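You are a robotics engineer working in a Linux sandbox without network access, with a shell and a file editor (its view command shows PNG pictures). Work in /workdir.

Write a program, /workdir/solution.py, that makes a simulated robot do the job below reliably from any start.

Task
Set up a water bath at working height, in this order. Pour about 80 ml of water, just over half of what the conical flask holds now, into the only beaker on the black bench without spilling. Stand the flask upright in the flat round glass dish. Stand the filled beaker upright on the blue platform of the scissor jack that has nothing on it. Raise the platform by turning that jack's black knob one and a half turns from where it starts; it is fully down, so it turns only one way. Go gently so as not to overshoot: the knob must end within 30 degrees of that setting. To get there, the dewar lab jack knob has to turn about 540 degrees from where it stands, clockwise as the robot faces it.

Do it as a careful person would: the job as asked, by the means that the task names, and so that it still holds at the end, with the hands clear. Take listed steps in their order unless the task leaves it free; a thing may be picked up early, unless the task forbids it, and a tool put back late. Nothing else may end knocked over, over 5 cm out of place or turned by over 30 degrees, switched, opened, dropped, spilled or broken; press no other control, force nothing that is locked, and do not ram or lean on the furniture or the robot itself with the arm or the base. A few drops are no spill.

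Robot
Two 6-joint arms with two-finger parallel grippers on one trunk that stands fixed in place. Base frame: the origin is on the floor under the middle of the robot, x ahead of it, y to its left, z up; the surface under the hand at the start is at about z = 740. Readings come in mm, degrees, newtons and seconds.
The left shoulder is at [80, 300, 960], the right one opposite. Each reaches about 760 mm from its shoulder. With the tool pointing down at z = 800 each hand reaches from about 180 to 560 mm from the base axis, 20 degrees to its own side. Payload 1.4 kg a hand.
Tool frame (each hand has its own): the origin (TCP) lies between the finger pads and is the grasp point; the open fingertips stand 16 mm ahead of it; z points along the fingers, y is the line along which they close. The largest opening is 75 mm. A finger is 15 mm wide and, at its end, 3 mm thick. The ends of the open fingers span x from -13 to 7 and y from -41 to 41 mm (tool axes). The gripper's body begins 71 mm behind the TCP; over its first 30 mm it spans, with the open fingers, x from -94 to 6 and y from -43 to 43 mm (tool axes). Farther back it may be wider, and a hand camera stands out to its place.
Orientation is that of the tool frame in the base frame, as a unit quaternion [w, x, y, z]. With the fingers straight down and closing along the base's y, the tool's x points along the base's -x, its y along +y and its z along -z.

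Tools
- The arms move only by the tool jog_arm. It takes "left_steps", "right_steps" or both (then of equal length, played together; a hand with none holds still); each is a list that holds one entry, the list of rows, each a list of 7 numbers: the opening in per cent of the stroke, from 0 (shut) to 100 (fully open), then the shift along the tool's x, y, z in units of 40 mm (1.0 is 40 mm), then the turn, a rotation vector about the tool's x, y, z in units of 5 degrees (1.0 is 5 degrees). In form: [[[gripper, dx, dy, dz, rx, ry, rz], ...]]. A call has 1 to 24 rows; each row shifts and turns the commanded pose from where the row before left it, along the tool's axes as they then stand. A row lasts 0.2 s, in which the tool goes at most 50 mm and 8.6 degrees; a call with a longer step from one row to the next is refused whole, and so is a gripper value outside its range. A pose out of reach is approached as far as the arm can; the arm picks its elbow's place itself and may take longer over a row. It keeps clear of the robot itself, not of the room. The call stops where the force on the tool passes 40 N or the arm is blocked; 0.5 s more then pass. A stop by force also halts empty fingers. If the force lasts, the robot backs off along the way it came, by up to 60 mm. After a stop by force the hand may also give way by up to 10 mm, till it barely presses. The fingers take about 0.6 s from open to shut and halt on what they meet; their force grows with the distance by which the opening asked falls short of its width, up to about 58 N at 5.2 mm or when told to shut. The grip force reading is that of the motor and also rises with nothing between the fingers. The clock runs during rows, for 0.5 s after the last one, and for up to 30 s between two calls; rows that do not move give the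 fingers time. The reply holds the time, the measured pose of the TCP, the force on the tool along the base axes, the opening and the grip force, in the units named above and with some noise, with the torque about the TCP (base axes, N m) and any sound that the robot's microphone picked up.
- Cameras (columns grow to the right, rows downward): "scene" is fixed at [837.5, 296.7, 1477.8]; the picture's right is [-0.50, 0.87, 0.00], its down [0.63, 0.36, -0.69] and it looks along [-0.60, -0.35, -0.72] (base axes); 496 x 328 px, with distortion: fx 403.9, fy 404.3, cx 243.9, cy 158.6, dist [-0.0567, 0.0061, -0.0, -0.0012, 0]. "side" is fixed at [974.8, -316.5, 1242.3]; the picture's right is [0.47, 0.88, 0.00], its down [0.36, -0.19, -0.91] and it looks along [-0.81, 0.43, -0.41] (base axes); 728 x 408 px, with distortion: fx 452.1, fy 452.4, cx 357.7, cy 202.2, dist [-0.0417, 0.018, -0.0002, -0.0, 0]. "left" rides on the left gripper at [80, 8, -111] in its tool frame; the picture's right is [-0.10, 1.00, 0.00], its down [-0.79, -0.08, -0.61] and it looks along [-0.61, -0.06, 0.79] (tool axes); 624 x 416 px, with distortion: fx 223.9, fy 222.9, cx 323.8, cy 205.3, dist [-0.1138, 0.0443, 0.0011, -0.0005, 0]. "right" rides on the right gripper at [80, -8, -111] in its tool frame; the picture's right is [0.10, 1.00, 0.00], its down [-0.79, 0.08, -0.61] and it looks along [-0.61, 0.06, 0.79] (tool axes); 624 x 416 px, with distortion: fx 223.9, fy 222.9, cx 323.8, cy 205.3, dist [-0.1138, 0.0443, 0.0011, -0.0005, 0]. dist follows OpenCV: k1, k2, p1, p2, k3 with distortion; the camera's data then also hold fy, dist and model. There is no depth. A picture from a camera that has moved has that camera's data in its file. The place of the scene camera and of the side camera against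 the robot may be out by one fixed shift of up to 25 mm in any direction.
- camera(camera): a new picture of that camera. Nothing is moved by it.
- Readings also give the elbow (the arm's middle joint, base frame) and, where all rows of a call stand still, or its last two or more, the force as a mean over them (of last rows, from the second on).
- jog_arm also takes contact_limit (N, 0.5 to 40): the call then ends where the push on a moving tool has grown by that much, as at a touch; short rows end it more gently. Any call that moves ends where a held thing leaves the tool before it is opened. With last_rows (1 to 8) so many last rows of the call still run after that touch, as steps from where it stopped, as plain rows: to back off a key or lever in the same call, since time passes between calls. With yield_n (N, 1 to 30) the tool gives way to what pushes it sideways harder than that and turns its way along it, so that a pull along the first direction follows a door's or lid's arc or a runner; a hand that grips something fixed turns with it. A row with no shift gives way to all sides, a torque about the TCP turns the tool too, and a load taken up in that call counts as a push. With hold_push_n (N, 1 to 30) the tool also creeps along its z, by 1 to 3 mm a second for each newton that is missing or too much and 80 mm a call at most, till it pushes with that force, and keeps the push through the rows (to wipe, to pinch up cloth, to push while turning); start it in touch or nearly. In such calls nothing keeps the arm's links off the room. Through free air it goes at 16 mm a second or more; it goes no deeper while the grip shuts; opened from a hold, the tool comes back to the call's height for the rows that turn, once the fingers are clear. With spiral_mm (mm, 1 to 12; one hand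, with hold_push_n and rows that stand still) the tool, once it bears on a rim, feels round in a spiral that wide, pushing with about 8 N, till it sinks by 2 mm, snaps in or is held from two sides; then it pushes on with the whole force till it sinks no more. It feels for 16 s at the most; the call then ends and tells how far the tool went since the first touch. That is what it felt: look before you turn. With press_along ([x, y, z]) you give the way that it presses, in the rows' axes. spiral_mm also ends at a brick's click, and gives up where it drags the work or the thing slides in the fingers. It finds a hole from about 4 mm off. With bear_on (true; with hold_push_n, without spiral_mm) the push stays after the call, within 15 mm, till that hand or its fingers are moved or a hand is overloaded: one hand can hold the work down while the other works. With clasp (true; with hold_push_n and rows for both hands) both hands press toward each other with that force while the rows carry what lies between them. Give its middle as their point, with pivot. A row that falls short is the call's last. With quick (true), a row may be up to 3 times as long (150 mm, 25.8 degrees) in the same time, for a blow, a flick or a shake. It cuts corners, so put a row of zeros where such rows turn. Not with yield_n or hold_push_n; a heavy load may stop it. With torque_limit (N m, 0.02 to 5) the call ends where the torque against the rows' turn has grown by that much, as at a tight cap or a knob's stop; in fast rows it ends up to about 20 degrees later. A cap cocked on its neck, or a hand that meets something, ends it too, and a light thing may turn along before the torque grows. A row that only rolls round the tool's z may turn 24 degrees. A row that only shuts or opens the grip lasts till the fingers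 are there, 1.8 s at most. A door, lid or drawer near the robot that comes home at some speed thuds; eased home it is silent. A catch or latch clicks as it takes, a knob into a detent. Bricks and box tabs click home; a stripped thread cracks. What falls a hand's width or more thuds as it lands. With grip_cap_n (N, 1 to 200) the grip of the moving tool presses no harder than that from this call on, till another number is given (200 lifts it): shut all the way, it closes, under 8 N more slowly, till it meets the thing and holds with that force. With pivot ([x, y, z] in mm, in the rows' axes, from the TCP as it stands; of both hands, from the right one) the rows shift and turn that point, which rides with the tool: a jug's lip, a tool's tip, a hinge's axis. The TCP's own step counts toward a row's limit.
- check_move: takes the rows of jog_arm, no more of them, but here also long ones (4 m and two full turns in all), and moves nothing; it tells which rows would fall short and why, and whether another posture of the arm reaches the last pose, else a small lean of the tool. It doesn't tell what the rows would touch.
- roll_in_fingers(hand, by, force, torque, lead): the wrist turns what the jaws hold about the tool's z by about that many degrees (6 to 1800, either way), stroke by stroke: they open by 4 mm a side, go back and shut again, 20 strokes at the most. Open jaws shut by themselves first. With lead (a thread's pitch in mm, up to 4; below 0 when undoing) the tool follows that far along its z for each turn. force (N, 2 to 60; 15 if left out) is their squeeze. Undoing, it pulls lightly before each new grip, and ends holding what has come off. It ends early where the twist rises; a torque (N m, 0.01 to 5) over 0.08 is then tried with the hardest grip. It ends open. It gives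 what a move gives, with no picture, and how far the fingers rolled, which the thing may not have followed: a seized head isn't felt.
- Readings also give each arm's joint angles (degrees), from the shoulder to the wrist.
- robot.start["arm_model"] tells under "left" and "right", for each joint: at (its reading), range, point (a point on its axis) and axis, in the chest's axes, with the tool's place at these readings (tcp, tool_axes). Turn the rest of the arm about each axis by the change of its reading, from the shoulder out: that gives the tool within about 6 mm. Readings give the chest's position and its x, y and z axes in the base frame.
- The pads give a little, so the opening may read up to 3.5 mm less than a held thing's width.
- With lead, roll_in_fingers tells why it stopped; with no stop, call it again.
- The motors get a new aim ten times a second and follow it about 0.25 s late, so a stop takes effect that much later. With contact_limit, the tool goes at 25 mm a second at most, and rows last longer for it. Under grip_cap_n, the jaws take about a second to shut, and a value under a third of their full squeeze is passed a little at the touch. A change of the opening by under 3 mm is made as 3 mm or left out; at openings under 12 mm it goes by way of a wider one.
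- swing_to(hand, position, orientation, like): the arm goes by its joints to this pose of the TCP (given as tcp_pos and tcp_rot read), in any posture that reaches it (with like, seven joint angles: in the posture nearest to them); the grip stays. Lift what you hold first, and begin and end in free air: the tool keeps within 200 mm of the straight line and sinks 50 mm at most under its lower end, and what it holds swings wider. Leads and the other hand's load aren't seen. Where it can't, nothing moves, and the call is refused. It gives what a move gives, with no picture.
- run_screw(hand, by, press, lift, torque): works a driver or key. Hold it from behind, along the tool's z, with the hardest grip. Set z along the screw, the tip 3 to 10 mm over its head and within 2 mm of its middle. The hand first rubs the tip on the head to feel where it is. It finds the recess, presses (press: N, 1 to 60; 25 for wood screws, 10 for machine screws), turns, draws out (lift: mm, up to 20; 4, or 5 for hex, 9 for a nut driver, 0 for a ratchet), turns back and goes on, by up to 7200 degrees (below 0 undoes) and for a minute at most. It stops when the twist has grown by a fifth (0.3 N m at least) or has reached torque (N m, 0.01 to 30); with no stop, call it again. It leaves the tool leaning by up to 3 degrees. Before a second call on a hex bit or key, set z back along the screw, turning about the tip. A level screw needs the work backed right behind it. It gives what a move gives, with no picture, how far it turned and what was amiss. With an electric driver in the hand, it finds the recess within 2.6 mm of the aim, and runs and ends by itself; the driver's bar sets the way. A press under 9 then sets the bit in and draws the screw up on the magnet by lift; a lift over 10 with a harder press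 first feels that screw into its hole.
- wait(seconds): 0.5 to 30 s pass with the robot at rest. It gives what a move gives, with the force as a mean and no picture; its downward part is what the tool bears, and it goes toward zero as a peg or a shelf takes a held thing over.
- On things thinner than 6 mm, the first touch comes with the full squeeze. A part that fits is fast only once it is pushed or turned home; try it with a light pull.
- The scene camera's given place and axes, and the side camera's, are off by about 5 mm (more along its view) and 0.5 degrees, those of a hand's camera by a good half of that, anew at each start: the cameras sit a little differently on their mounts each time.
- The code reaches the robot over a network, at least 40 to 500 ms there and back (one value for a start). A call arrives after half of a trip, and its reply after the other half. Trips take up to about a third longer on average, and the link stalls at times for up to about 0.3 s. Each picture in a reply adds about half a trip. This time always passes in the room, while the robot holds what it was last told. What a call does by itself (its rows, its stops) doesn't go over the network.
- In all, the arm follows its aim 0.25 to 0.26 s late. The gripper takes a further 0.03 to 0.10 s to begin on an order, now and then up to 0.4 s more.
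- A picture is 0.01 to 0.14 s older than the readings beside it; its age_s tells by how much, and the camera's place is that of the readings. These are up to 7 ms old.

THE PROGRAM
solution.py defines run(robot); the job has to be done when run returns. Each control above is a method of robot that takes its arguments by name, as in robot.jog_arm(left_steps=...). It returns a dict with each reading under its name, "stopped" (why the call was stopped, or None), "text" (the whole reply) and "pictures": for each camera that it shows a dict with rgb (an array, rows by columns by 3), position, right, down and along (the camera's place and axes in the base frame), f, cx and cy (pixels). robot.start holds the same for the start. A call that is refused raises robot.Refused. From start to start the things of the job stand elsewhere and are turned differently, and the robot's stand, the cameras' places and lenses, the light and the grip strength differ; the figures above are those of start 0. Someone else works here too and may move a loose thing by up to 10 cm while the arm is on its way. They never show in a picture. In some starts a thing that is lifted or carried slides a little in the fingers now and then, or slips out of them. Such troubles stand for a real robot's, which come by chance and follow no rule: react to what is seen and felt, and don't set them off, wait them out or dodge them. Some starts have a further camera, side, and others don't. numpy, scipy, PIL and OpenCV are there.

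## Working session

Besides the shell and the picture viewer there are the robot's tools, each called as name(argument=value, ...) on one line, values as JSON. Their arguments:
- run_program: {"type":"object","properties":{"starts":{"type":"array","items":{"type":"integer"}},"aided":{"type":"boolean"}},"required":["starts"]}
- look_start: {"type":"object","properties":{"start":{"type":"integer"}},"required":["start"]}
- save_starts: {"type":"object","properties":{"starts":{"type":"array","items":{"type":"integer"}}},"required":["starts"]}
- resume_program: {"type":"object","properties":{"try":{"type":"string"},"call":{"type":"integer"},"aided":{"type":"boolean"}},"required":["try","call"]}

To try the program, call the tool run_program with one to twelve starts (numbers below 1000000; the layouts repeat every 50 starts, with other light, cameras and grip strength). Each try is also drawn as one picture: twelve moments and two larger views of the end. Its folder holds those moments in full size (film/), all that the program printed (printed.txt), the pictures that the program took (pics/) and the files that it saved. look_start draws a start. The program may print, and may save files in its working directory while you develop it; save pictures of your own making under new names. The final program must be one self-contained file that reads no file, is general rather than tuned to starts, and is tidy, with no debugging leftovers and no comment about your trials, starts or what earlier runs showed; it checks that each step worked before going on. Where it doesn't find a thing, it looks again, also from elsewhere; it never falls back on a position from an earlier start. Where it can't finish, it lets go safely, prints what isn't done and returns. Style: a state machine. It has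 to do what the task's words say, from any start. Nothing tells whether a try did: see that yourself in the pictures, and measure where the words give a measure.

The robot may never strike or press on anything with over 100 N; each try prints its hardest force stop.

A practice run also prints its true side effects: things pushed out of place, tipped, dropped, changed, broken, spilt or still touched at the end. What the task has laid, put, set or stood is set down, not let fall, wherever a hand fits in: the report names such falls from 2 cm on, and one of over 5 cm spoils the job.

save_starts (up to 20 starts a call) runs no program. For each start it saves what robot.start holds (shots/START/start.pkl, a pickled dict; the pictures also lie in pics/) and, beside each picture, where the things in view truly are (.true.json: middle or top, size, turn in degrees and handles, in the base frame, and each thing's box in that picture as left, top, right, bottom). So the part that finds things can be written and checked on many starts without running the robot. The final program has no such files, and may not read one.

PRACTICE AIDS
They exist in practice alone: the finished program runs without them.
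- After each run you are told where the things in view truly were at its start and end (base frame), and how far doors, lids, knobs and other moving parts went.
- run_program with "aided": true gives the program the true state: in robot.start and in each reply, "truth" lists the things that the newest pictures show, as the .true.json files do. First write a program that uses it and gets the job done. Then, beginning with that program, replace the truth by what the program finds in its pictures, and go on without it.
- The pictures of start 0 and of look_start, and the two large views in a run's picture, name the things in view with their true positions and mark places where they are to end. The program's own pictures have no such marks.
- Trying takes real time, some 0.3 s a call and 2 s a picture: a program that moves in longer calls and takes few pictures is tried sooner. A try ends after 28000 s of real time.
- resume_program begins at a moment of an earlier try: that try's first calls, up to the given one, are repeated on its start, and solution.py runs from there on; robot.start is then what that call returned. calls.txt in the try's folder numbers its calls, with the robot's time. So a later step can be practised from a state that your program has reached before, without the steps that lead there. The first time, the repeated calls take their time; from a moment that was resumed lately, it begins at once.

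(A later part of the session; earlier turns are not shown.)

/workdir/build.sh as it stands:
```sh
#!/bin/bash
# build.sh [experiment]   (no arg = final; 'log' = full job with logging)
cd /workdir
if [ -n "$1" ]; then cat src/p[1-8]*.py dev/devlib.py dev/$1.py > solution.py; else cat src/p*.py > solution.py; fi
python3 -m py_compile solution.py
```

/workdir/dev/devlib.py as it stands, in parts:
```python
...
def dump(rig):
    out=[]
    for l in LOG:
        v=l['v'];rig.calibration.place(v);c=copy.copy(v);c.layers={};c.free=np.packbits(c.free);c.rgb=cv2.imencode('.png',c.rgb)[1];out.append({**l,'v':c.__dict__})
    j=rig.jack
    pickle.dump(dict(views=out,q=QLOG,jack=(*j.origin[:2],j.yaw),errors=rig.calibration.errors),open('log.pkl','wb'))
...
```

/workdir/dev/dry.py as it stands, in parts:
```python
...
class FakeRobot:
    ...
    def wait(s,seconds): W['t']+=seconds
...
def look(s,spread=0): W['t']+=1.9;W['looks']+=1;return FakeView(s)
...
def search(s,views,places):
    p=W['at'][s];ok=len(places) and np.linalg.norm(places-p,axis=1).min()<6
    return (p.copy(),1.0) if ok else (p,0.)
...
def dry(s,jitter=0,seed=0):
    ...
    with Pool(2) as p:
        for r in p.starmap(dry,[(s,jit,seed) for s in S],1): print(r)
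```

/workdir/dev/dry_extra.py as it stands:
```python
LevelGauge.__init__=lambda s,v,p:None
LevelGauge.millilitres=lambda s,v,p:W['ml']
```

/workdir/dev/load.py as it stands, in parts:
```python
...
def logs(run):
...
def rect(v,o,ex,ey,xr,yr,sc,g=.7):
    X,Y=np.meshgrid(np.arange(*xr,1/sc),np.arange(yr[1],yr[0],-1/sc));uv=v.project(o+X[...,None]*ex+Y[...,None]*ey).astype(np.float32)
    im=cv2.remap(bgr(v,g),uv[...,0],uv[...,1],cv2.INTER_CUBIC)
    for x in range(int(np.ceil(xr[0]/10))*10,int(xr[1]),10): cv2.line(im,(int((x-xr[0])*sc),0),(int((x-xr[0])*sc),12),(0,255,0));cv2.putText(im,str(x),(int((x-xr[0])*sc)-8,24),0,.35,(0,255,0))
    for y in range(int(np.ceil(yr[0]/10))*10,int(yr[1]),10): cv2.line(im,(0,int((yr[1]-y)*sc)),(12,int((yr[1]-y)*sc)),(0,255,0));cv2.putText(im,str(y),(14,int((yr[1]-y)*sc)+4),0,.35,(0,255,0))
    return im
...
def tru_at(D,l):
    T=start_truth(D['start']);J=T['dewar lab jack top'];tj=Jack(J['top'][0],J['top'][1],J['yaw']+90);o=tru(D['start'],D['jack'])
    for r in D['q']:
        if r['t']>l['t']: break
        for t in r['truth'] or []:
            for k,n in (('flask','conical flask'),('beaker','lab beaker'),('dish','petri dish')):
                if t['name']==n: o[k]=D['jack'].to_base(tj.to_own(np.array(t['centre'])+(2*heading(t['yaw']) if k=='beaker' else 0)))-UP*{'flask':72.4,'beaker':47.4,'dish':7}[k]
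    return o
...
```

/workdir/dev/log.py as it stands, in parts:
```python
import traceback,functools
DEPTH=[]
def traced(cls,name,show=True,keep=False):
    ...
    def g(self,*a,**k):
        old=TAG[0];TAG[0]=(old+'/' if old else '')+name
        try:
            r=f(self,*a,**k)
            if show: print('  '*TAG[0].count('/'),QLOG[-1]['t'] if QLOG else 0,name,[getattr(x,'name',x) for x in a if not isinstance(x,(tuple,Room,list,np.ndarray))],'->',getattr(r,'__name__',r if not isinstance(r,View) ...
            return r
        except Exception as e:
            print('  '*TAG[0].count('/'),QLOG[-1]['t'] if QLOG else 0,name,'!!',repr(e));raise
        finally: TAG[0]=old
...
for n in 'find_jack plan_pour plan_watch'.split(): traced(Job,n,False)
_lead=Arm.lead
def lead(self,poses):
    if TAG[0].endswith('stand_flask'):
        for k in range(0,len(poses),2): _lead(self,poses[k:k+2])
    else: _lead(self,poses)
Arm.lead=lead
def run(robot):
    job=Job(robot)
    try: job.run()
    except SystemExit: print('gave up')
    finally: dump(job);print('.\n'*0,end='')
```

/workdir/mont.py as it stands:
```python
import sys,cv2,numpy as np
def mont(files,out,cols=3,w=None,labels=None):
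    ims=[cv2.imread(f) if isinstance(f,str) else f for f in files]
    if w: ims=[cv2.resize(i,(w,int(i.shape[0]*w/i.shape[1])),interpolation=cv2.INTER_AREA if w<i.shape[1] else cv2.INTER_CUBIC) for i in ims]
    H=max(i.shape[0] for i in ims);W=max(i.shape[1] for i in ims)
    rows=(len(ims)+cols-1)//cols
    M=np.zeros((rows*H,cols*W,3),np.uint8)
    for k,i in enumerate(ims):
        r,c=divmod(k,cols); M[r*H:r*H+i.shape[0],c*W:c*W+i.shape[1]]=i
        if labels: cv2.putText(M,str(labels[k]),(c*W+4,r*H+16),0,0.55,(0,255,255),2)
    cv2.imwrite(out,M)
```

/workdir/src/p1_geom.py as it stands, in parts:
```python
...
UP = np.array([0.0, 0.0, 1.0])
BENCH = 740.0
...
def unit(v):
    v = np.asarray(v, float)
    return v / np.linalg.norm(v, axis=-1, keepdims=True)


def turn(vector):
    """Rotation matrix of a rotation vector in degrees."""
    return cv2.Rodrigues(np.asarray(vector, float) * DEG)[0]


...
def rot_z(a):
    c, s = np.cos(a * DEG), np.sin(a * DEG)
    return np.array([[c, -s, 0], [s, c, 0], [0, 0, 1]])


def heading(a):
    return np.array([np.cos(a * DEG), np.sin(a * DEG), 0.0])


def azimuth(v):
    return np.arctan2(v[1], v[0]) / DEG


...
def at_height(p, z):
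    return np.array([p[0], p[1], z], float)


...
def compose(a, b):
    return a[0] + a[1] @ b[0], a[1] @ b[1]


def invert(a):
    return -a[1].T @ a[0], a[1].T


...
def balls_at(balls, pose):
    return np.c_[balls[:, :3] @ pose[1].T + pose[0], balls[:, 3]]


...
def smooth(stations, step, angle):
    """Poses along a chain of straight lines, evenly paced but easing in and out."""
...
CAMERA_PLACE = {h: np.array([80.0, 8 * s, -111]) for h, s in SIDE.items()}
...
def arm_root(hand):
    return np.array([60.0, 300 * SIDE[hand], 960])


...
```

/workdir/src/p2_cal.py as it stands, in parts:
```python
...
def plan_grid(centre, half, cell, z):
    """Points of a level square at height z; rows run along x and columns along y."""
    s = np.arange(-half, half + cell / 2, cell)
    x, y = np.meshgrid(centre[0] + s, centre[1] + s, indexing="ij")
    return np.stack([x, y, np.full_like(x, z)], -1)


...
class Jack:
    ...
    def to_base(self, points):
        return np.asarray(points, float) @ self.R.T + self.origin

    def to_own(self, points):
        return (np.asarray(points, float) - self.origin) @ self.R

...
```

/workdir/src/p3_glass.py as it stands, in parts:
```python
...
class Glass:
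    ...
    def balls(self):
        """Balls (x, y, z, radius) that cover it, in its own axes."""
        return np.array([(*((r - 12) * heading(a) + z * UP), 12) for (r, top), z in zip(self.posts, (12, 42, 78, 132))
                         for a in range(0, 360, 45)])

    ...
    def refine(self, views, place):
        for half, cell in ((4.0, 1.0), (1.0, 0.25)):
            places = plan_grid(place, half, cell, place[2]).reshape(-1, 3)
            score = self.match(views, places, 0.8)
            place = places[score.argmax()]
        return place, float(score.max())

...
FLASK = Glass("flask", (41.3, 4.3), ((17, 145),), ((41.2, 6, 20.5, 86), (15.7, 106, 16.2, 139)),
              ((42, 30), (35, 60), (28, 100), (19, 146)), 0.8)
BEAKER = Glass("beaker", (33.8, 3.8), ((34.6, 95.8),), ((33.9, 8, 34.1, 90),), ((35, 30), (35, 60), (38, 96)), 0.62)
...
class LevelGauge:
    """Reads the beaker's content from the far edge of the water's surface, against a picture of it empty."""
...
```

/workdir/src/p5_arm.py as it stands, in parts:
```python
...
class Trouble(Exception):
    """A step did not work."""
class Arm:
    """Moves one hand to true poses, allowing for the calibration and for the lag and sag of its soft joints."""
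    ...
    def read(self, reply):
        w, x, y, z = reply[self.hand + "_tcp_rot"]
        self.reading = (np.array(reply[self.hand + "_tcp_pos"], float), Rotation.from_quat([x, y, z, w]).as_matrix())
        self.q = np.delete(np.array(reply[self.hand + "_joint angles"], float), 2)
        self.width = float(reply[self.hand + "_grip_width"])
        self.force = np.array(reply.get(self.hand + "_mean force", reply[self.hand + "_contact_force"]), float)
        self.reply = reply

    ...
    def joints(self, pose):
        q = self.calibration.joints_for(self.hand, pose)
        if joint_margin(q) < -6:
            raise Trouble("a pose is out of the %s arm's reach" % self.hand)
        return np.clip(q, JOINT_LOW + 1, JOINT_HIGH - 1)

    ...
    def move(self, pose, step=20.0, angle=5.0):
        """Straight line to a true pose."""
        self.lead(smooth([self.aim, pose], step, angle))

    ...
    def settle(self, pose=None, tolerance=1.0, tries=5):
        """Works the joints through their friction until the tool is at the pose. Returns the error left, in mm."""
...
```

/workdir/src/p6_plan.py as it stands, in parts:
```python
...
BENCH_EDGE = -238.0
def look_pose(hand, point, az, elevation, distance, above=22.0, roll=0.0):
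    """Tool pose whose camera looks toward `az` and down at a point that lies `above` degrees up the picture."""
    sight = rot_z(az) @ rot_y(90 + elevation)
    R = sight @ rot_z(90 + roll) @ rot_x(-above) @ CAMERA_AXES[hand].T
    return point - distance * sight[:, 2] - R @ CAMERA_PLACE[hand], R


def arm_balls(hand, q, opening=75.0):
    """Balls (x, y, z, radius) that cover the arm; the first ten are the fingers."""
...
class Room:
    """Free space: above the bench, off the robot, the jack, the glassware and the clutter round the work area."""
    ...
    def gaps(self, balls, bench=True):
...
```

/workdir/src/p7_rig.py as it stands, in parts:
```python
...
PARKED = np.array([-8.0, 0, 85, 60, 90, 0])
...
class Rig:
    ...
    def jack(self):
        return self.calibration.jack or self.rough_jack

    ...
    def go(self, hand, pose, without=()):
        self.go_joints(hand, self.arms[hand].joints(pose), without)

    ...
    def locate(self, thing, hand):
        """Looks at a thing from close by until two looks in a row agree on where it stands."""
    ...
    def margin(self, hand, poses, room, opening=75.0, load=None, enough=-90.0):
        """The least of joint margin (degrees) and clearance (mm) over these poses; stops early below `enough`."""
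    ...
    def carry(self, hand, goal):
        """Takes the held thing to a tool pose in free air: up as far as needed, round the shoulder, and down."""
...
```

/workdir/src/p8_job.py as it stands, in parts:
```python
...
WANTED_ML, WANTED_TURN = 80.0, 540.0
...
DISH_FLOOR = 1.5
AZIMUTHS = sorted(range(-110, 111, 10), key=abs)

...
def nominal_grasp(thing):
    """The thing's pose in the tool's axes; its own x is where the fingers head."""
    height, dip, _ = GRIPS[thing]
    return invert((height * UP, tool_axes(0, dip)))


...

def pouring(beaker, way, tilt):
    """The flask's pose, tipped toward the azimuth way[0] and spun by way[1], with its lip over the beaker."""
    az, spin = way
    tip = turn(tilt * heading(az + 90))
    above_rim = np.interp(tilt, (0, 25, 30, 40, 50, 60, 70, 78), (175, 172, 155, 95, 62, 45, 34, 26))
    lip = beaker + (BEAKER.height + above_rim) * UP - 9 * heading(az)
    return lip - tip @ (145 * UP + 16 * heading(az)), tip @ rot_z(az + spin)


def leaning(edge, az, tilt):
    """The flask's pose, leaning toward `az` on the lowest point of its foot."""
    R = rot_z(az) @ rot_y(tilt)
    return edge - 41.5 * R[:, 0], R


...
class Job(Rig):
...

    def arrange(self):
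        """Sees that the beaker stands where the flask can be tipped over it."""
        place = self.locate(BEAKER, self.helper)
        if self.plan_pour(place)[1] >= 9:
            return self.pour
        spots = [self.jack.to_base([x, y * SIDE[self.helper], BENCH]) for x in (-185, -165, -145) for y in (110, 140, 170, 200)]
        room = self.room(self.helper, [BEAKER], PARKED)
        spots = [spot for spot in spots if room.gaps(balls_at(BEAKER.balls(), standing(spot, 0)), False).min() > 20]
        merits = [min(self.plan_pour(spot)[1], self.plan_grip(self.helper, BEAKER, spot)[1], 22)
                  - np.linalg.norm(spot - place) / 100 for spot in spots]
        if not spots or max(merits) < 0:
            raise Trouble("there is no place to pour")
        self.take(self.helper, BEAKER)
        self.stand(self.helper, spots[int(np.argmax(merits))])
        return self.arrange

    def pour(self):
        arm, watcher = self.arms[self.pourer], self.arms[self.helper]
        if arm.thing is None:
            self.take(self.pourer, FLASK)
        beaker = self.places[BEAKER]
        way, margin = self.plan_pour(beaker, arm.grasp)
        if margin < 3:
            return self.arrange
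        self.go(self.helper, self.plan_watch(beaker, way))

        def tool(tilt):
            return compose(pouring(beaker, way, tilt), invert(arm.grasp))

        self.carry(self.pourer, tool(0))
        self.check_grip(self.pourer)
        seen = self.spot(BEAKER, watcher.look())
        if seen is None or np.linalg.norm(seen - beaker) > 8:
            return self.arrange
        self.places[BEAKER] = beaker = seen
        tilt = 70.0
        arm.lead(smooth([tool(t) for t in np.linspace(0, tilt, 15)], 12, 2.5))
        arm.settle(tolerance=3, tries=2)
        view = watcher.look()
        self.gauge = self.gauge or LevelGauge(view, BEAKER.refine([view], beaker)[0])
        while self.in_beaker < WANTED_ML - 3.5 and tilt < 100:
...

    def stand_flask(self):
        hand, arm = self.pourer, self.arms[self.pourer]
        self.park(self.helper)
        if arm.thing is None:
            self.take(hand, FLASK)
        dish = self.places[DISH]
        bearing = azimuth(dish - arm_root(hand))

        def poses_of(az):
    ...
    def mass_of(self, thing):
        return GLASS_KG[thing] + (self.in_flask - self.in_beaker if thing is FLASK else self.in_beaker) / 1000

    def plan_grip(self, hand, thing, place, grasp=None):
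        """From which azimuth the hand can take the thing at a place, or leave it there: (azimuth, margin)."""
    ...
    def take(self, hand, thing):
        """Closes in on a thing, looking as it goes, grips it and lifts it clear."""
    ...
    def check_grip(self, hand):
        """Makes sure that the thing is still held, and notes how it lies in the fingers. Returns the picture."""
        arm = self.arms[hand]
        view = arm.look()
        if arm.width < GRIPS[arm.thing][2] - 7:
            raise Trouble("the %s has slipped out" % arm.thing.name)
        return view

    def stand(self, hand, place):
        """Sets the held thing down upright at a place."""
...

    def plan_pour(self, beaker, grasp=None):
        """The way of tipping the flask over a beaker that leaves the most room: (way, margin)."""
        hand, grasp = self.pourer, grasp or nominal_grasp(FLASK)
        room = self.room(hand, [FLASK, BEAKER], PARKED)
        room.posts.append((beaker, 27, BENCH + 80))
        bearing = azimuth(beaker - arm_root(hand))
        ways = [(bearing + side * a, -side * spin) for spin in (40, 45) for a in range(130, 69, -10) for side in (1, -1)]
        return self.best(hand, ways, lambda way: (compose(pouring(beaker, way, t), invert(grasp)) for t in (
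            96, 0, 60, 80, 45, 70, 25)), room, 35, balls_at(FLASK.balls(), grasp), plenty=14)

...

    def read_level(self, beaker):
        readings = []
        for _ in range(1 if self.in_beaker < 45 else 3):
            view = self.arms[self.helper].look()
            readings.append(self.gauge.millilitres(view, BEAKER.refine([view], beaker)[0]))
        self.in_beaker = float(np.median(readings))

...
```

```bash
cd /workdir; python3 - <<'E'
s=open('/workdir/src/p8_job.py').read()
a=s.index('def pouring(');b=s.index('def leaning(')
s=s[:a]+'''def pouring(beaker, way, tilt, higher=0.0):
    """The flask's pose, tipped toward the azimuth way[0] and spun by way[1], with its lip over the beaker."""
    az, spin = way
    tip = turn(tilt * heading(az + 90))
    above_rim = np.interp(tilt, (50, 60, 70, 78), (62, 45, 34, 26)) + higher
    lip = beaker + (BEAKER.height + above_rim) * UP - 7 * heading(az)
    return lip - tip @ (145 * UP + 16 * heading(az)), tip @ rot_z(az + spin)


'''+s[b:]
s=s.replace("AZIMUTHS = ","POISED = (55.0, 65.0)  # tilt and extra height at which the flask arrives over the beaker\nPOUR_SWEEP = ((96.0, 0.0), POISED, (80.0, 0.0), (55.0, 0.0), (68.0, 0.0))\nAZIMUTHS = ")
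a=s.index('    def arrange(');b=s.index('    def stand_flask(')
s=s[:a]+'''    def arrange(self):
        """Sees that the beaker stands where the flask can be tipped over it."""
        place = self.locate(BEAKER, self.helper)
        if self.plan_pour(place, 9):
            return self.pour
        spots = self.jack.to_base(plan_grid((-50, 0), 300, 20, BENCH).reshape(-1, 3))
        room = self.room(self.helper, [BEAKER], PARKED)
        free = room.gaps(np.c_[spots + 20 * UP, np.full(len(spots), BEAKER.radius)], False) > 22
        spots = spots[free & (self.jack.to_own(spots)[:, 0] > BENCH_EDGE + 45)]
        for needed in (14, 7):
            for spot in sorted(spots, key=lambda spot: np.linalg.norm(spot - place)):
                if self.plan_grip(self.helper, BEAKER, spot)[1] > needed and self.plan_pour(spot, needed):
                    self.take(self.helper, BEAKER)
                    self.stand(self.helper, spot)
                    self.locate(BEAKER, self.helper)
                    return self.pour
        raise Trouble("there is no place to pour")

    def pour(self):
        arm, watcher = self.arms[self.pourer], self.arms[self.helper]
        if arm.thing is None:
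            self.take(self.pourer, FLASK)
        beaker = self.places[BEAKER]
        plan = self.plan_pour(beaker, 9) or self.plan_pour(beaker, 3)
        if not plan:
            return self.arrange
        way, watch = plan
        self.go(self.helper, watch)

        def tool(*stage):
            return compose(pouring(beaker, way, *stage), invert(arm.grasp))

        self.carry(self.pourer, tool(*POISED))
        self.check_grip(self.pourer)
        seen = self.spot(BEAKER, watcher.look())
        if seen is None or np.linalg.norm(seen - beaker) > 8:
            return self.arrange
        self.places[BEAKER] = beaker = seen
        tilt = 70.0
        arm.lead(smooth([arm.aim] + [tool(t) for t in np.linspace(POISED[0], tilt, 4)], 10, 2.5))
        arm.settle(tolerance=3, tries=2)
        view = watcher.look()
        self.gauge = self.gauge or LevelGauge(view, BEAKER.refine([view], beaker)[0])
        while self.in_beaker < WANTED_ML - 3.5 and tilt < 100:
            tilt += 2.0 if self.in_beaker == 0 else np.clip((WANTED_ML - self.in_beaker) / 16, 0.4, 2.0)
            arm.move(tool(tilt), 2, 0.5)
            self.robot.wait(seconds=2.5 if self.in_beaker < 50 else 4)
            self.read_level(beaker)
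            arm.mass = self.mass_of(FLASK)
        arm.lead(smooth([tool(t) for t in np.linspace(tilt, POISED[0], 8)] + [tool(*POISED)], 12, 2.5))
        self.read_level(beaker)
        self.open_steps.remove("pour")
        return self.next_step

'''+s[b:]
a=s.index('    def plan_pour(');b=s.index('    def read_level(')
s=s[:a]+'''    def plan_pour(self, beaker, needed):
        """A way of tipping the flask over a beaker, and a pose to watch it from, with this margin; or None.

        The stream runs more forward than sideways of the hand, so that it misses the lower finger.
        """
        hand, arm = self.pourer, self.arms[self.pourer]
        grasp = arm.grasp if arm.thing else nominal_grasp(FLASK)
        room = self.room(hand, [FLASK, BEAKER], PARKED)
        room.posts.append((beaker, 27, BENCH + 80))
        bearing, load = azimuth(beaker - arm_root(hand)), balls_at(FLASK.balls(), grasp)
        ways = [(bearing + side * a, -side * spin) for spin in (40, 45) for a in range(70, 141, 10) for side in (1, -1)]
        sweeps = [[compose(pouring(beaker, way, *stage), invert(grasp)) for stage in POUR_SWEEP] for way in ways]
        margins = np.array([self.margin(hand, sweep, room, 35, load, needed) for sweep in sweeps])
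        for i in np.argsort(-np.minimum(margins, 15), kind="stable")[:6]:
            if margins[i] > needed:
                swept = np.array([np.vstack([arm_balls(hand, arm.joints(pose), 35), balls_at(load, pose)]) for pose in sweeps[i]])
                watch = self.plan_watch(beaker, swept)
                if watch is not None:
                    return ways[i], watch
        return None

    def plan_watch(self, beaker, swept):
        """A pose from which the helper's camera sees the water rise, clear of the pouring arm's sweep; or None."""
        hand, point = self.helper, beaker + 25 * UP
        room = self.room(hand, [BEAKER])
        room.posts.append((beaker, BEAKER.radius, BENCH + BEAKER.height))
        room.other_arm = np.vstack([room.other_arm, *swept])
        sight = Room(self.jack, other_arm=np.vstack(swept[[0, 2]]))
        options = []
        for az in azimuth(beaker - arm_root(hand)) + np.arange(-90, 91, 15):
            behind = np.array([[*(beaker + d * heading(az + a) + 2 * UP), 0] for d in (60, 105) for a in (-15, 15)])
            backdrop = min(sight.gaps(behind, False).min(), 0) / 2
            options += [(distance / 20 + abs(roll) / 20 + elevation / 4 - backdrop, az, elevation, distance, 25, roll)
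                        for elevation in (28, 36) for distance in (240, 280, 320) for roll in (0, -40, 40)]
        for _, *option in sorted(options):
            pose = look_pose(hand, point, *option)
            if self.margin(hand, [pose], room, enough=8) > 8:
                eye = pose[0] + pose[1] @ CAMERA_PLACE[hand]
                line = np.array([[*(point + (eye - point) * t), 15] for t in np.linspace(0.2, 0.9, 8)])
                if sight.gaps(line, False).min() > 0:
                    return pose
        return None

'''+s[b:]
open('/workdir/src/p8_job.py','w').write(s)
s=open('/workdir/dev/dry.py').read()
s=s.replace("""        for r in p.starmap(dry,[(s,jit,seed) for s in S],1): print(r)""","""        R=p.starmap(dry,[(s,jit,seed) for s in S],1)
    import re
    for r in R:
        if len(S)<6 or ' ok ' not in r or min(map(int,re.findall(r"\\((-?\\d+), '",r)))<3: print(r)
    print('ok',sum(' ok ' in r for r in R),'of',len(R),'moved',[r.split()[0] for r in R if 'moves=1' not in r],'cpu max',max(int(re.search('cpu=(\\\\d+)',r)[1]) for r in R),'t max',max(int(re.search(' t=(\\\\d+)',r)[1]) for r in R))""")
open('/workdir/dev/dry.py','w').write(s)
E
export OMP_NUM_THREADS=1 OPENBLAS_NUM_THREADS=1; time python3 dev/dry.py 'range(50)' | cut -c1-270
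```

```text
1 ok t=417 cpu=1 looks=39 ml=79 moves=1 {'joint': (13, 'go<pour'), 'body': (-10, 'move<turn_knob'), 'arms': (26, 'carry<pour')} []
ok 50 of 50 moved ['0', '3', '5', '6', '7', '8', '11', '13', '15', '16', '19', '20', '22', '23', '26', '27', '28', '30', '31', '32', '33', '35', '36', '38', '41', '42', '43', '46', '48', '49'] cpu max 3 t max 704
real	0m44.314s
user	1m25.606s
sys	0m0.295s
```

```bash
cd /workdir; python3 - <<'E'
s=open('/workdir/dev/log.py').read()
a=s.index('_lead=Arm.lead');b=s.index('def run(robot)')
s=s[:a]+s[b:]
s=s.replace("""    except SystemExit: print('gave up')
    finally: dump(job);print('.\\n'*0,end='')""","""    except SystemExit: print('gave up')
    finally:
        dump(job);open('trace.txt','w').write('\\n'.join(TRACE))""")
s=s.replace("print('  '*","tr('  '*")
s=s.replace("DEPTH=[]","TRACE=[]\ndef tr(*a): TRACE.append(' '.join(map(str,a)))")
open('/workdir/dev/log.py','w').write(s)
E
./build.sh log
```

```text
(no output)
```

run_program(starts=[2,1,0], aided=true)

```text
start 2: the program ran to its end; ended at 597 s after 300 calls; force stops 0; side effects: none; picture: runs/013_start2/film.png
truly, at the start (base frame, mm): conical flask middle [608.0, -241.0, 812.0], turned 26.0 degrees; lab beaker middle [411.0, 176.0, 787.0], turned 62.0 degrees; petri dish middle [446.0, -226.0, 747.0], turned -30.0 degrees; dewar lab jack top top [580.0, 0.0, 796.0], turned -90.0 degrees; dewar lab jack knob middle [483.0, 0.0, 768.0], turned to -0.0 degrees (shut 0.0, open 5040.0); wiping cloth middle [457.0, 478.0, 741.0], its own corners [[334.0, 604.0, 741.0], [330.0, 365.0, 741.0], [571.0, 358.0, 741.0], [576.0, 597.0, 741.0]], 100% lying open; lid middle [640.0, 360.0, 829.0], turned -90.0 degrees; silica sand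 jar middle [640.0, 360.0, 786.0], turned -90.0 degrees; soapy water tray middle [628.0, -400.0, 761.0], turned -90.0 degrees; lid middle [640.0, 440.0, 829.0], turned -90.0 degrees; lab thermometer middle [360.0, -550.0, 745.0], turned -90.0 degrees; silica gel jar middle [640.0, 440.0, 786.0], turned -90.0 degrees; marker pen middle [430.0, -600.0, 749.0], turned -90.0 degrees; dewar lab jack thrust collar middle [490.0, 0.0, 768.0], slid to -0.0 (shut -2.0, open 70.0); front organiser lid middle [747.0, 277.0, 896.0], turned to -0.0 degrees (shut 0.0, open 100.0); dewar lab jack lower inner arm middle [536.0, 0.0, 764.0], turned to -0.0 degrees (shut -2.0, open 62.0)
truly, at the end (base frame, mm): conical flask middle [471.0, -229.0, 823.0], turned 44.0 degrees; lab beaker middle [578.0, -3.0, 857.0], turned 83.0 degrees; petri dish middle [477.0, -228.0, 747.0], turned -25.0 degrees; dewar lab jack top top [579.0, -1.0, 809.0], turned -90.0 degrees; dewar lab jack knob middle [483.0, 0.0, 775.0], turned to 533.2 degrees (shut 0.0, open 5040.0); lid middle [640.0, 360.0, 829.0], turned -90.0 degrees; lid middle [640.0, 440.0, 829.0], turned -90.0 degrees; wiping cloth middle [457.0, 478.0, 741.0], its own corners [[334.0, 604.0, 741.0], [330.0, 365.0, 741.0], [571.0, 358.0, 741.0], [576.0, 597.0, 741.0]], 100% lying open; silica sand jar middle [640.0, 360.0, 786.0], turned -90.0 degrees; soapy water tray middle [628.0, -400.0, 761.0], turned -90.0 degrees; front organiser lid middle [747.0, 277.0, 896.0], turned to -0.0 degrees (shut 0.0, open 100.0); silica gel jar middle [640.0, 440.0, 786.0], turned -90.0 degrees; lab thermometer middle [360.0, -550.0, 745.0], turned -90.0 degrees; marker pen middle [430.0, -600.0, 749.0], turned -90.0 degrees; slit foam collar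 middle [815.0, -386.0, 907.0]; second organiser lid middle [804.0, 277.0, 896.0], turned to -0.0 degrees (shut 0.0, open 100.0)
truly, parts that move: dewar lab jack knob turns from 0 (shut) to 5040 (open) degrees: -0 at the start, -0 to 533.2 on the way, 533.2 at the end; dewar lab jack thrust collar slides from -2 (shut) to 70 (open) mm: -0 at the start, -0 to 6.7 on the way, 6.7 at the end; front organiser lid turns from 0 (shut) to 100 (open) degrees: -0 at the start, -0 to -0 on the way, -0 at the end; dewar lab jack lower inner arm turns from -2 (shut) to 62 (open) degrees: -0 at the start, -0 to 2.4 on the way, 2.4 at the end; dewar lab jack upper inner arm turns from -2 (shut) to 62 (open) degrees: -0 at the start, -0 to 4.8 on the way, 4.8 at the end; dewar lab jack platform slides from 0 (shut) to 126 (open) mm: -0 at the start, -0 to 13.3 on the way, 13.3 at the end; dewar lab jack upper outer arm turns from -2 (shut) to 62 (open) degrees: -0 at the start, -0 to 4.8 on the way, 4.8 at the end; dewar lab jack lower outer arm turns from -2 (shut) to 62 (open) degrees: -0 at the start, -0 to 4.8 on the way, 4.8 at the end

start 1: the program ran to its end; ended at 516 s after 293 calls; force stops 0; side effects: none; picture: runs/013_start1/film.png
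truly, at the start (base frame, mm): conical flask middle [534.0, -299.0, 812.0], turned 147.0 degrees; lab beaker middle [366.0, 138.0, 787.0], turned -170.0 degrees; petri dish middle [375.0, -276.0, 747.0], turned 138.0 degrees; dewar lab jack top top [530.0, -50.0, 796.0], turned -90.0 degrees; dewar lab jack knob middle [433.0, -50.0, 768.0], turned to -0.0 degrees (shut 0.0, open 5040.0); wiping cloth middle [407.0, 428.0, 741.0], its own corners [[284.0, 554.0, 741.0], [280.0, 315.0, 741.0], [521.0, 308.0, 741.0], [526.0, 547.0, 741.0]], 100% lying open; lid middle [590.0, 310.0, 829.0], turned -90.0 degrees; lid middle [590.0, 390.0, 829.0], turned -90.0 degrees; silica sand jar middle [590.0, 310.0, 786.0], turned -90.0 degrees; silica gel jar middle [590.0, 390.0, 786.0], turned -90.0 degrees; soapy water tray middle [578.0, -450.0, 761.0], turned -90.0 degrees; dewar lab jack thrust collar middle [440.0, -50.0, 768.0], slid to -0.0 (shut -2.0, open 70.0); dewar lab jack upper inner arm middle [498.0, -50.0, 779.0], turned to -0.0 degrees (shut -2.0, open 62.0); dewar lab jack lower inner arm middle [486.0, -50.0, 764.0], turned to -0.0 degrees (shut -2.0, open 62.0); dewar lab jack platform middle [530.0, -50.0, 793.0], slid to -0.0 (shut 0.0, open 126.0); front organiser lid middle [697.0, 227.0, 896.0], turned to -0.0 degrees (shut 0.0, open 100.0)
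truly, at the end (base frame, mm): conical flask middle [399.0, -287.0, 824.0], turned 112.0 degrees; lab beaker middle [531.0, -52.0, 856.0], turned -169.0 degrees; petri dish middle [401.0, -287.0, 747.0], turned 134.0 degrees; dewar lab jack top top [531.0, -50.0, 809.0], turned -90.0 degrees; dewar lab jack knob middle [435.0, -50.0, 774.0], turned to 514.0 degrees (shut 0.0, open 5040.0); lid middle [590.0, 390.0, 829.0], turned -90.0 degrees; lid middle [590.0, 310.0, 829.0], turned -90.0 degrees; wiping cloth middle [407.0, 428.0, 741.0], its own corners [[284.0, 554.0, 741.0], [280.0, 315.0, 741.0], [521.0, 308.0, 741.0], [526.0, 547.0, 741.0]], 100% lying open; silica gel jar middle [590.0, 390.0, 786.0], turned -90.0 degrees; silica sand jar middle [590.0, 310.0, 786.0], turned -90.0 degrees; front organiser lid middle [697.0, 227.0, 896.0], turned to -0.0 degrees (shut 0.0, open 100.0); soapy water tray middle [578.0, -450.0, 761.0], turned -90.0 degrees; slit foam collar middle [765.0, -436.0, 907.0]; foam pad middle [762.0, -434.0, 882.0]; ultrasonic cleaner lid middle [762.0, -446.0, 867.0], turned to -0.0 degrees (shut 0.0, open 100.0); second organiser lid middle [754.0, 227.0, 896.0], turned to -0.0 degrees (shut 0.0, open 100.0)
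truly, parts that move: dewar lab jack knob turns from 0 (shut) to 5040 (open) degrees: -0 at the start, -0 to 514 on the way, 514 at the end; dewar lab jack thrust collar slides from -2 (shut) to 70 (open) mm: -0 at the start, -0 to 6.5 on the way, 6.5 at the end; dewar lab jack upper inner arm turns from -2 (shut) to 62 (open) degrees: -0 at the start, -0 to 4.6 on the way, 4.6 at the end; dewar lab jack lower inner arm turns from -2 (shut) to 62 (open) degrees: -0 at the start, -0 to 2.3 on the way, 2.3 at the end; dewar lab jack platform slides from 0 (shut) to 126 (open) mm: -0 at the start, -0 to 12.8 on the way, 12.8 at the end; front organiser lid turns from 0 (shut) to 100 (open) degrees: -0 at the start, -0 to -0 on the way, -0 at the end; dewar lab jack upper outer arm turns from -2 (shut) to 62 (open) degrees: -0 at the start, -0 to 4.6 on the way, 4.6 at the end; dewar lab jack lower outer arm turns from -2 (shut) to 62 (open) degrees: -0 at the start, -0 to 4.6 on the way, 4.6 at the end

start 0: the program ran to its end; ended at 474 s after 295 calls; force stops 0; side effects: none; picture: runs/013_start0/film.png
truly, at the start (base frame, mm): conical flask middle [536.0, -155.0, 812.0], turned -92.0 degrees; lab beaker middle [490.0, 248.0, 787.0], turned -87.0 degrees; petri dish middle [384.0, -174.0, 747.0], turned -127.0 degrees; dewar lab jack top top [480.0, 0.0, 796.0], turned -90.0 degrees; dewar lab jack knob middle [383.0, 0.0, 768.0], turned to -0.0 degrees (shut 0.0, open 5040.0); lid middle [540.0, 360.0, 829.0], turned -90.0 degrees; silica sand jar middle [540.0, 360.0, 786.0], turned -90.0 degrees; lid middle [540.0, 440.0, 829.0], turned -90.0 degrees; soapy water tray middle [528.0, -400.0, 761.0], turned -90.0 degrees;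 silica gel jar middle [540.0, 440.0, 786.0], turned -90.0 degrees; wiping cloth middle [357.0, 478.0, 741.0], its own corners [[234.0, 604.0, 741.0], [230.0, 365.0, 741.0], [471.0, 358.0, 741.0], [476.0, 597.0, 741.0]], 100% lying open; front organiser lid middle [647.0, 277.0, 896.0], turned to -0.0 degrees (shut 0.0, open 100.0); second organiser lid middle [704.0, 277.0, 896.0], turned to -0.0 degrees (shut 0.0, open 100.0); ultrasonic cleaner start key middle [704.0, -293.0, 815.0], slid to -0.0 (shut 0.0, open 2.0); lab thermometer middle [260.0, -550.0, 745.0], turned -90.0 degrees; dewar lab jack thrust collar middle [390.0, 0.0, 768.0], slid to -0.0 (shut -2.0, open 70.0)
truly, at the end (base frame, mm): conical flask middle [409.0, -171.0, 824.0], turned -111.0 degrees; lab beaker middle [482.0, -3.0, 857.0], turned -109.0 degrees; petri dish middle [411.0, -171.0, 747.0], turned -124.0 degrees; dewar lab jack top top [479.0, 0.0, 809.0], turned -90.0 degrees; dewar lab jack knob middle [383.0, 0.0, 775.0], turned to 530.4 degrees (shut 0.0, open 5040.0); lid middle [540.0, 360.0, 829.0], turned -90.0 degrees; lid middle [540.0, 440.0, 829.0], turned -90.0 degrees; front organiser lid middle [647.0, 277.0, 896.0], turned to -0.0 degrees (shut 0.0, open 100.0); silica sand jar middle [540.0, 360.0, 786.0], turned -90.0 degrees; slit foam collar middle [715.0, -386.0, 907.0]; soapy water tray middle [528.0, -400.0, 761.0], turned -90.0 degrees; second organiser lid middle [704.0, 277.0, 896.0], turned to -0.0 degrees (shut 0.0, open 100.0); foam pad middle [712.0, -384.0, 882.0]; ultrasonic cleaner lid middle [712.0, -396.0, 867.0], turned to -0.0 degrees (shut 0.0, open 100.0); wiping cloth middle [357.0, 478.0, 741.0], its own corners [[234.0, 604.0, 741.0],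 [230.0, 365.0, 741.0], [471.0, 358.0, 741.0], [476.0, 597.0, 741.0]], 100% lying open; ultrasonic cleaner start key middle [704.0, -293.0, 815.0], slid to -0.0 (shut 0.0, open 2.0)
truly, parts that move: dewar lab jack knob turns from 0 (shut) to 5040 (open) degrees: -0 at the start, -0 to 530.4 on the way, 530.4 at the end; front organiser lid turns from 0 (shut) to 100 (open) degrees: -0 at the start, -0 to -0 on the way, -0 at the end; second organiser lid turns from 0 (shut) to 100 (open) degrees: -0 at the start, -0 to -0 on the way, -0 at the end; ultrasonic cleaner start key slides from 0 (shut) to 2 (open) mm: -0 at the start, -0 to -0 on the way, -0 at the end; dewar lab jack thrust collar slides from -2 (shut) to 70 (open) mm: -0 at the start, -0 to -0 on the way, -0 at the end; dewar lab jack platform slides from 0 (shut) to 126 (open) mm: -0 at the start, -0 to 13.3 on the way, 13.3 at the end; dewar lab jack lower inner arm turns from -2 (shut) to 62 (open) degrees: -0 at the start, -0 to 2.4 on the way, 2.4 at the end; dewar lab jack upper outer arm turns from -2 (shut) to 62 (open) degrees: -0 at the start, -0 to 4.8 on the way, 4.8 at the end
```

```bash
cd /workdir; for s in 2 1 0; do grep -v -e 'carry' -e check_grip -e let_go runs/013_start$s/trace.txt | cut -c1-110; done
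```

```text
   69.3 survey [] -> None {'flask': [600.3, -254.1, 740.0], 'beaker': [414.5, 168.8, 740.0], 'dish': [440.5, -
 69.3 prepare [] -> next_step 
     75.3 spot ['beaker', 'left'] -> [394.77  97.35 740.  ] 
     79.5 spot ['beaker', 'left'] -> [395.27  96.35 740.  ] 
   79.5 locate ['beaker', 'left'] -> [395.27  96.35 740.  ] 
 79.5 arrange [] -> pour 
     85.7 spot ['flask', 'right'] -> [ 605.3  -254.57  740.  ] 
   106.5 take ['right', 'flask'] -> None 
   122.8 spot ['beaker', 'left'] -> [393.02  96.6  740.  ] 
   136.9 read_level [] -> None ml 0.0 tilt 71.6
   144.8 read_level [] -> None ml 0.0 tilt 73.6
   152.7 read_level [] -> None ml 0.0 tilt 75.4
   160.5 read_level [] -> None ml 0.0 tilt 77.5
   168.4 read_level [] -> None ml 0.0 tilt 79.3
   176.3 read_level [] -> None ml 0.0 tilt 81.1
   184.3 read_level [] -> None ml 0.0 tilt 82.9
   192.0 read_level [] -> None ml 0.0 tilt 85.4
   199.8 read_level [] -> None ml 0.0 tilt 87.4
   207.5 read_level [] -> None ml 7.0 tilt 89.6
   215.2 read_level [] -> None ml 0.0 tilt 91.3
   223.2 read_level [] -> None ml 10.5 tilt 93.4
   231.2 read_level [] -> None ml 11.3 tilt 95.4
   239.2 read_level [] -> None ml 12.2 tilt 97.6
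   247.3 read_level [] -> None ml 74.9 tilt 99.4
   260.9 read_level [] -> None ml 26.1 tilt 55.0
 260.9 pour [] -> next_step 
   277.2 spot ['dish', 'right'] -> [ 440.55 -240.32  740.  ] 
 309.3 stand_flask [] -> next_step 
     314.9 spot ['beaker', 'left'] -> [394.52  93.85 740.  ] 
   314.9 locate ['beaker', 'left'] -> [394.52  93.85 740.  ] 
     321.2 spot ['beaker', 'left'] -> [394.77  94.1  740.  ] 
   342.2 take ['left', 'beaker'] -> None 
   362.8 stand ['left'] -> None 
 362.8 stand_beaker [] -> next_step 
   366.9 plan_strokes [] -> ('right', -1, 0, -50) 
   396.0 stroke ['right', -1, np.float64(-0.45454545454545325), np.float64(-49.54545454545455)] -> 48.66168246
   412.9 stroke ['right', -1, np.float64(-0.433084123262951), np.float64(-49.56691587673705)] -> 48.2365010482
   430.1 stroke ['right', -1, np.float64(-0.38323241741873915), np.float64(-49.61676758258126)] -> 48.95265819
   447.0 stroke ['right', -1, np.float64(-0.365677606934117), np.float64(-49.63432239306589)] -> 48.3136261735
   464.1 stroke ['right', -1, np.float64(-0.2974619917476211), np.float64(-49.702538008252375)] -> 49.56597517
   482.1 stroke ['right', -1, np.float64(-0.31087025487758524), np.float64(-49.689129745122415)] -> 48.2906293
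   501.5 stroke ['right', -1, np.float64(-0.20210723840860467), np.float64(-49.7978927615914)] -> 48.463676081
   519.5 stroke ['right', -1, np.float64(-0.06059355814945633), np.float64(-49.939406441850544)] -> 48.8701065
   536.7 stroke ['right', -1, np.float64(-6.169356876139084), np.float64(-43.830643123860916)] -> 37.382350682
   552.4 stroke ['right', -1, np.float64(-6.122867615319262), np.float64(-43.877132384680735)] -> 37.215449230
   568.1 stroke ['right', -1, np.float64(-5.988163730560245), np.float64(-44.011836269439755)] -> 37.481430496
   583.8 stroke ['right', -1, np.float64(-5.717042709343104), np.float64(-44.282957290656896)] -> 38.163578029
 587.6 turn_knob [] -> next_step 
   56.2 survey [] -> None {'flask': [534.1, -303.8, 740.0], 'beaker': [370.3, 136.2, 740.0], 'dish': [376.8, -
 56.2 prepare [] -> next_step 
     62.1 spot ['beaker', 'left'] -> [370.82 135.69 740.  ] 
   62.1 locate ['beaker', 'left'] -> [370.82 135.69 740.  ] 
 62.1 arrange [] -> pour 
     66.7 spot ['flask', 'right'] -> [ 535.31 -304.01  740.  ] 
   83.9 take ['right', 'flask'] -> None 
   98.7 spot ['beaker', 'left'] -> [382.57  39.69 740.  ] 
 98.7 pour [] -> arrange 
     101.9 spot ['beaker', 'left'] -> [383.32  41.44 740.  ] 
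     119.6 survey [] -> None {'dish': [376.8, -278.3, 740.0], 'beaker': [384.3, 41.0, 740.0]}
     124.7 spot ['beaker', 'left'] -> [383.28  40.71 740.  ] 
   124.7 locate ['beaker', 'left'] -> [383.28  40.71 740.  ] 
 124.7 arrange [] -> pour 
   138.0 spot ['beaker', 'left'] -> [384.03  41.46 740.  ] 
   150.1 read_level [] -> None ml 0.0 tilt 71.1
   156.8 read_level [] -> None ml 0.0 tilt 73.3
   163.4 read_level [] -> None ml 0.0 tilt 75.0
   169.9 read_level [] -> None ml 0.0 tilt 77.2
   176.7 read_level [] -> None ml 0.0 tilt 79.1
   183.2 read_level [] -> None ml 0.0 tilt 81.1
   189.8 read_level [] -> None ml 0.0 tilt 83.0
   196.4 read_level [] -> None ml 0.0 tilt 84.7
   203.0 read_level [] -> None ml 19.2 tilt 87.3
   209.6 read_level [] -> None ml 37.4 tilt 88.7
   216.3 read_level [] -> None ml 54.9 tilt 90.7
   227.6 read_level [] -> None ml 74.0 tilt 92.3
   238.3 read_level [] -> None ml 65.3 tilt 92.7
   249.2 read_level [] -> None ml 73.2 tilt 93.8
   259.9 read_level [] -> None ml 75.8 tilt 94.2
   270.7 read_level [] -> None ml 79.3 tilt 94.4
   282.0 read_level [] -> None ml 84.5 tilt 55.1
 282.0 pour [] -> next_step 
   297.8 spot ['dish', 'right'] -> [ 378.56 -277.76  740.  ] 
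 321.7 stand_flask [] -> next_step 
     325.9 spot ['beaker', 'left'] -> [383.53  41.71 740.  ] 
   325.9 locate ['beaker', 'left'] -> [383.53  41.71 740.  ] 
     330.9 spot ['beaker', 'left'] -> [382.53  43.46 740.  ] 
   350.3 take ['left', 'beaker'] -> None 
   368.2 stand ['left'] -> None 
 368.2 stand_beaker [] -> next_step 
   372.3 plan_strokes [] -> ('right', -1, 15, -50) 
   390.6 stroke ['right', -1, np.float64(12.5), np.float64(-47.5)] -> 59.323480970044905 sum 0.0 truth [56.3]
   405.2 stroke ['right', -1, np.float64(12.542282439372194), np.float64(-47.542282439372194)] -> 59.397904087
   419.8 stroke ['right', -1, np.float64(12.591329638747759), np.float64(-47.59132963874776)] -> 59.0912314849
   435.6 stroke ['right', -1, np.float64(12.682281954789925), np.float64(-47.68228195478993)] -> 60.3090455822
   450.4 stroke ['right', -1, np.float64(12.687833787526596), np.float64(-47.6878337875266)] -> 59.74181469529
   465.0 stroke ['right', -1, np.float64(12.767065397496523), np.float64(-47.76706539749652)] -> 59.8134893435
   479.7 stroke ['right', -1, np.float64(12.887172306078536), np.float64(-47.88717230607854)] -> 60.2617405596
   495.4 stroke ['right', -1, np.float64(13.015323319206857), np.float64(-48.01532331920686)] -> 60.2310684306
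   510.1 stroke ['right', -1, np.float64(13.4151124230751), np.float64(-48.4151124230751)] -> 61.4896477708051
 511.8 turn_knob [] -> next_step 
   51.9 survey [] -> None {'flask': [538.0, -160.5, 740.0], 'beaker': [496.3, 241.4, 740.0], 'dish': [388.0, -
 51.9 prepare [] -> next_step 
     57.5 spot ['beaker', 'left'] -> [497.85 241.69 740.  ] 
   57.5 locate ['beaker', 'left'] -> [497.85 241.69 740.  ] 
     62.4 spot ['beaker', 'left'] -> [492.1  244.94 740.  ] 
   79.9 take ['left', 'beaker'] -> None 
   95.3 stand ['left'] -> None 
     98.9 spot ['beaker', 'left'] -> [437.63 173.47 740.  ] 
   98.9 locate ['beaker', 'left'] -> [437.63 173.47 740.  ] 
 98.9 arrange [] -> pour 
     103.6 spot ['flask', 'right'] -> [ 538.5  -159.02  740.  ] 
   119.9 take ['right', 'flask'] -> None 
   134.2 spot ['beaker', 'left'] -> [438.63 177.22 740.  ] 
   145.6 read_level [] -> None ml 0.0 tilt 71.4
   151.8 read_level [] -> None ml 0.0 tilt 73.5
   158.1 read_level [] -> None ml 0.0 tilt 75.0
   164.5 read_level [] -> None ml 0.0 tilt 77.4
   170.7 read_level [] -> None ml 0.0 tilt 79.5
   176.9 read_level [] -> None ml 0.0 tilt 81.2
   183.1 read_level [] -> None ml 0.0 tilt 83.2
   189.5 read_level [] -> None ml 15.7 tilt 85.3
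   195.7 read_level [] -> None ml 19.2 tilt 87.1
   202.1 read_level [] -> None ml 58.4 tilt 89.4
   212.0 read_level [] -> None ml 74.9 tilt 90.7
   221.5 read_level [] -> None ml 78.4 tilt 91.1
   230.4 read_level [] -> None ml 75.8 tilt 54.7
 230.4 pour [] -> next_step 
   244.7 spot ['dish', 'right'] -> [ 388.   -177.77  740.  ] 
 270.6 stand_flask [] -> next_step 
     273.9 spot ['beaker', 'left'] -> [436.88 173.72 740.  ] 
   273.9 locate ['beaker', 'left'] -> [436.88 173.72 740.  ] 
     278.8 spot ['beaker', 'left'] -> [435.38 178.22 740.  ] 
   297.0 take ['left', 'beaker'] -> None 
   312.7 stand ['left'] -> None 
 312.7 stand_beaker [] -> next_step 
   316.3 plan_strokes [] -> ('left', 1, 55, -10) 
   339.3 stroke ['left', 1, np.float64(52.5), np.float64(-7.5)] -> 59.78254296533507 sum 0.0 truth [59.0]
   354.5 stroke ['left', 1, np.float64(52.51359106466656), np.float64(-7.5135910646665565)] -> 59.240729377372
   369.7 stroke ['left', 1, np.float64(52.569766261235166), np.float64(-7.569766261235166)] -> 59.506320760023
   384.8 stroke ['left', 1, np.float64(52.62253390810575), np.float64(-7.622533908105748)] -> 59.4548622625124
   401.9 stroke ['left', 1, np.float64(52.70155446347565), np.float64(-7.701554463475652)] -> 59.7000591923607
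   417.9 stroke ['left', 1, np.float64(52.789435680299476), np.float64(-7.789435680299476)] -> 59.865397749262
   432.9 stroke ['left', 1, np.float64(52.90834794885551), np.float64(-7.9083479488555035)] -> 60.123760160966
   448.0 stroke ['left', 1, np.float64(53.081581883041565), np.float64(-8.081581883041565)] -> 60.338733463971
   463.1 stroke ['left', 1, np.float64(53.493797034097526), np.float64(-8.493797034097526)] -> 61.536023714749
 465.8 turn_knob [] -> next_step 
```

```bash
cd /workdir; cat > dev/z.py <<'E'
exec(open('/workdir/dev/load.py').read())
def beaker_pic(D,l,sc=2.0,g=.7):
    v=l['v'];b=tru_at(D,l)['beaker']
    f=unit(at_height(b-v.p,0));ex=np.cross(f,UP);n=unit(b+60*UP-v.p);ey=np.cross(ex,n)
    return rect(v,b,ex,ey,(-55,55),(-35,150),sc,g)
if __name__=='__main__':
    ims=[];lab=[]
    for run in sys.argv[2:]:
        D=logs(run);L=[l for l in D['views'] if 'read_level' in l['tag']];n=int(sys.argv[1])
        L=L[3:];L=[L[int(i)] for i in np.linspace(0,len(L)-1,n)]
        for l in L:
            t=[t['tilt'] for t in l['truth'] if t['name']=='conical flask'];ims.append(beaker_pic(D,l));lab.append('%.0f %s'%(l['t'],t))
    mont(ims,'/workdir/v/z.png',n,labels=lab)
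E
python3 dev/z.py 7 013_start2 013_start1 013_start0
```

```text
(no output)
```

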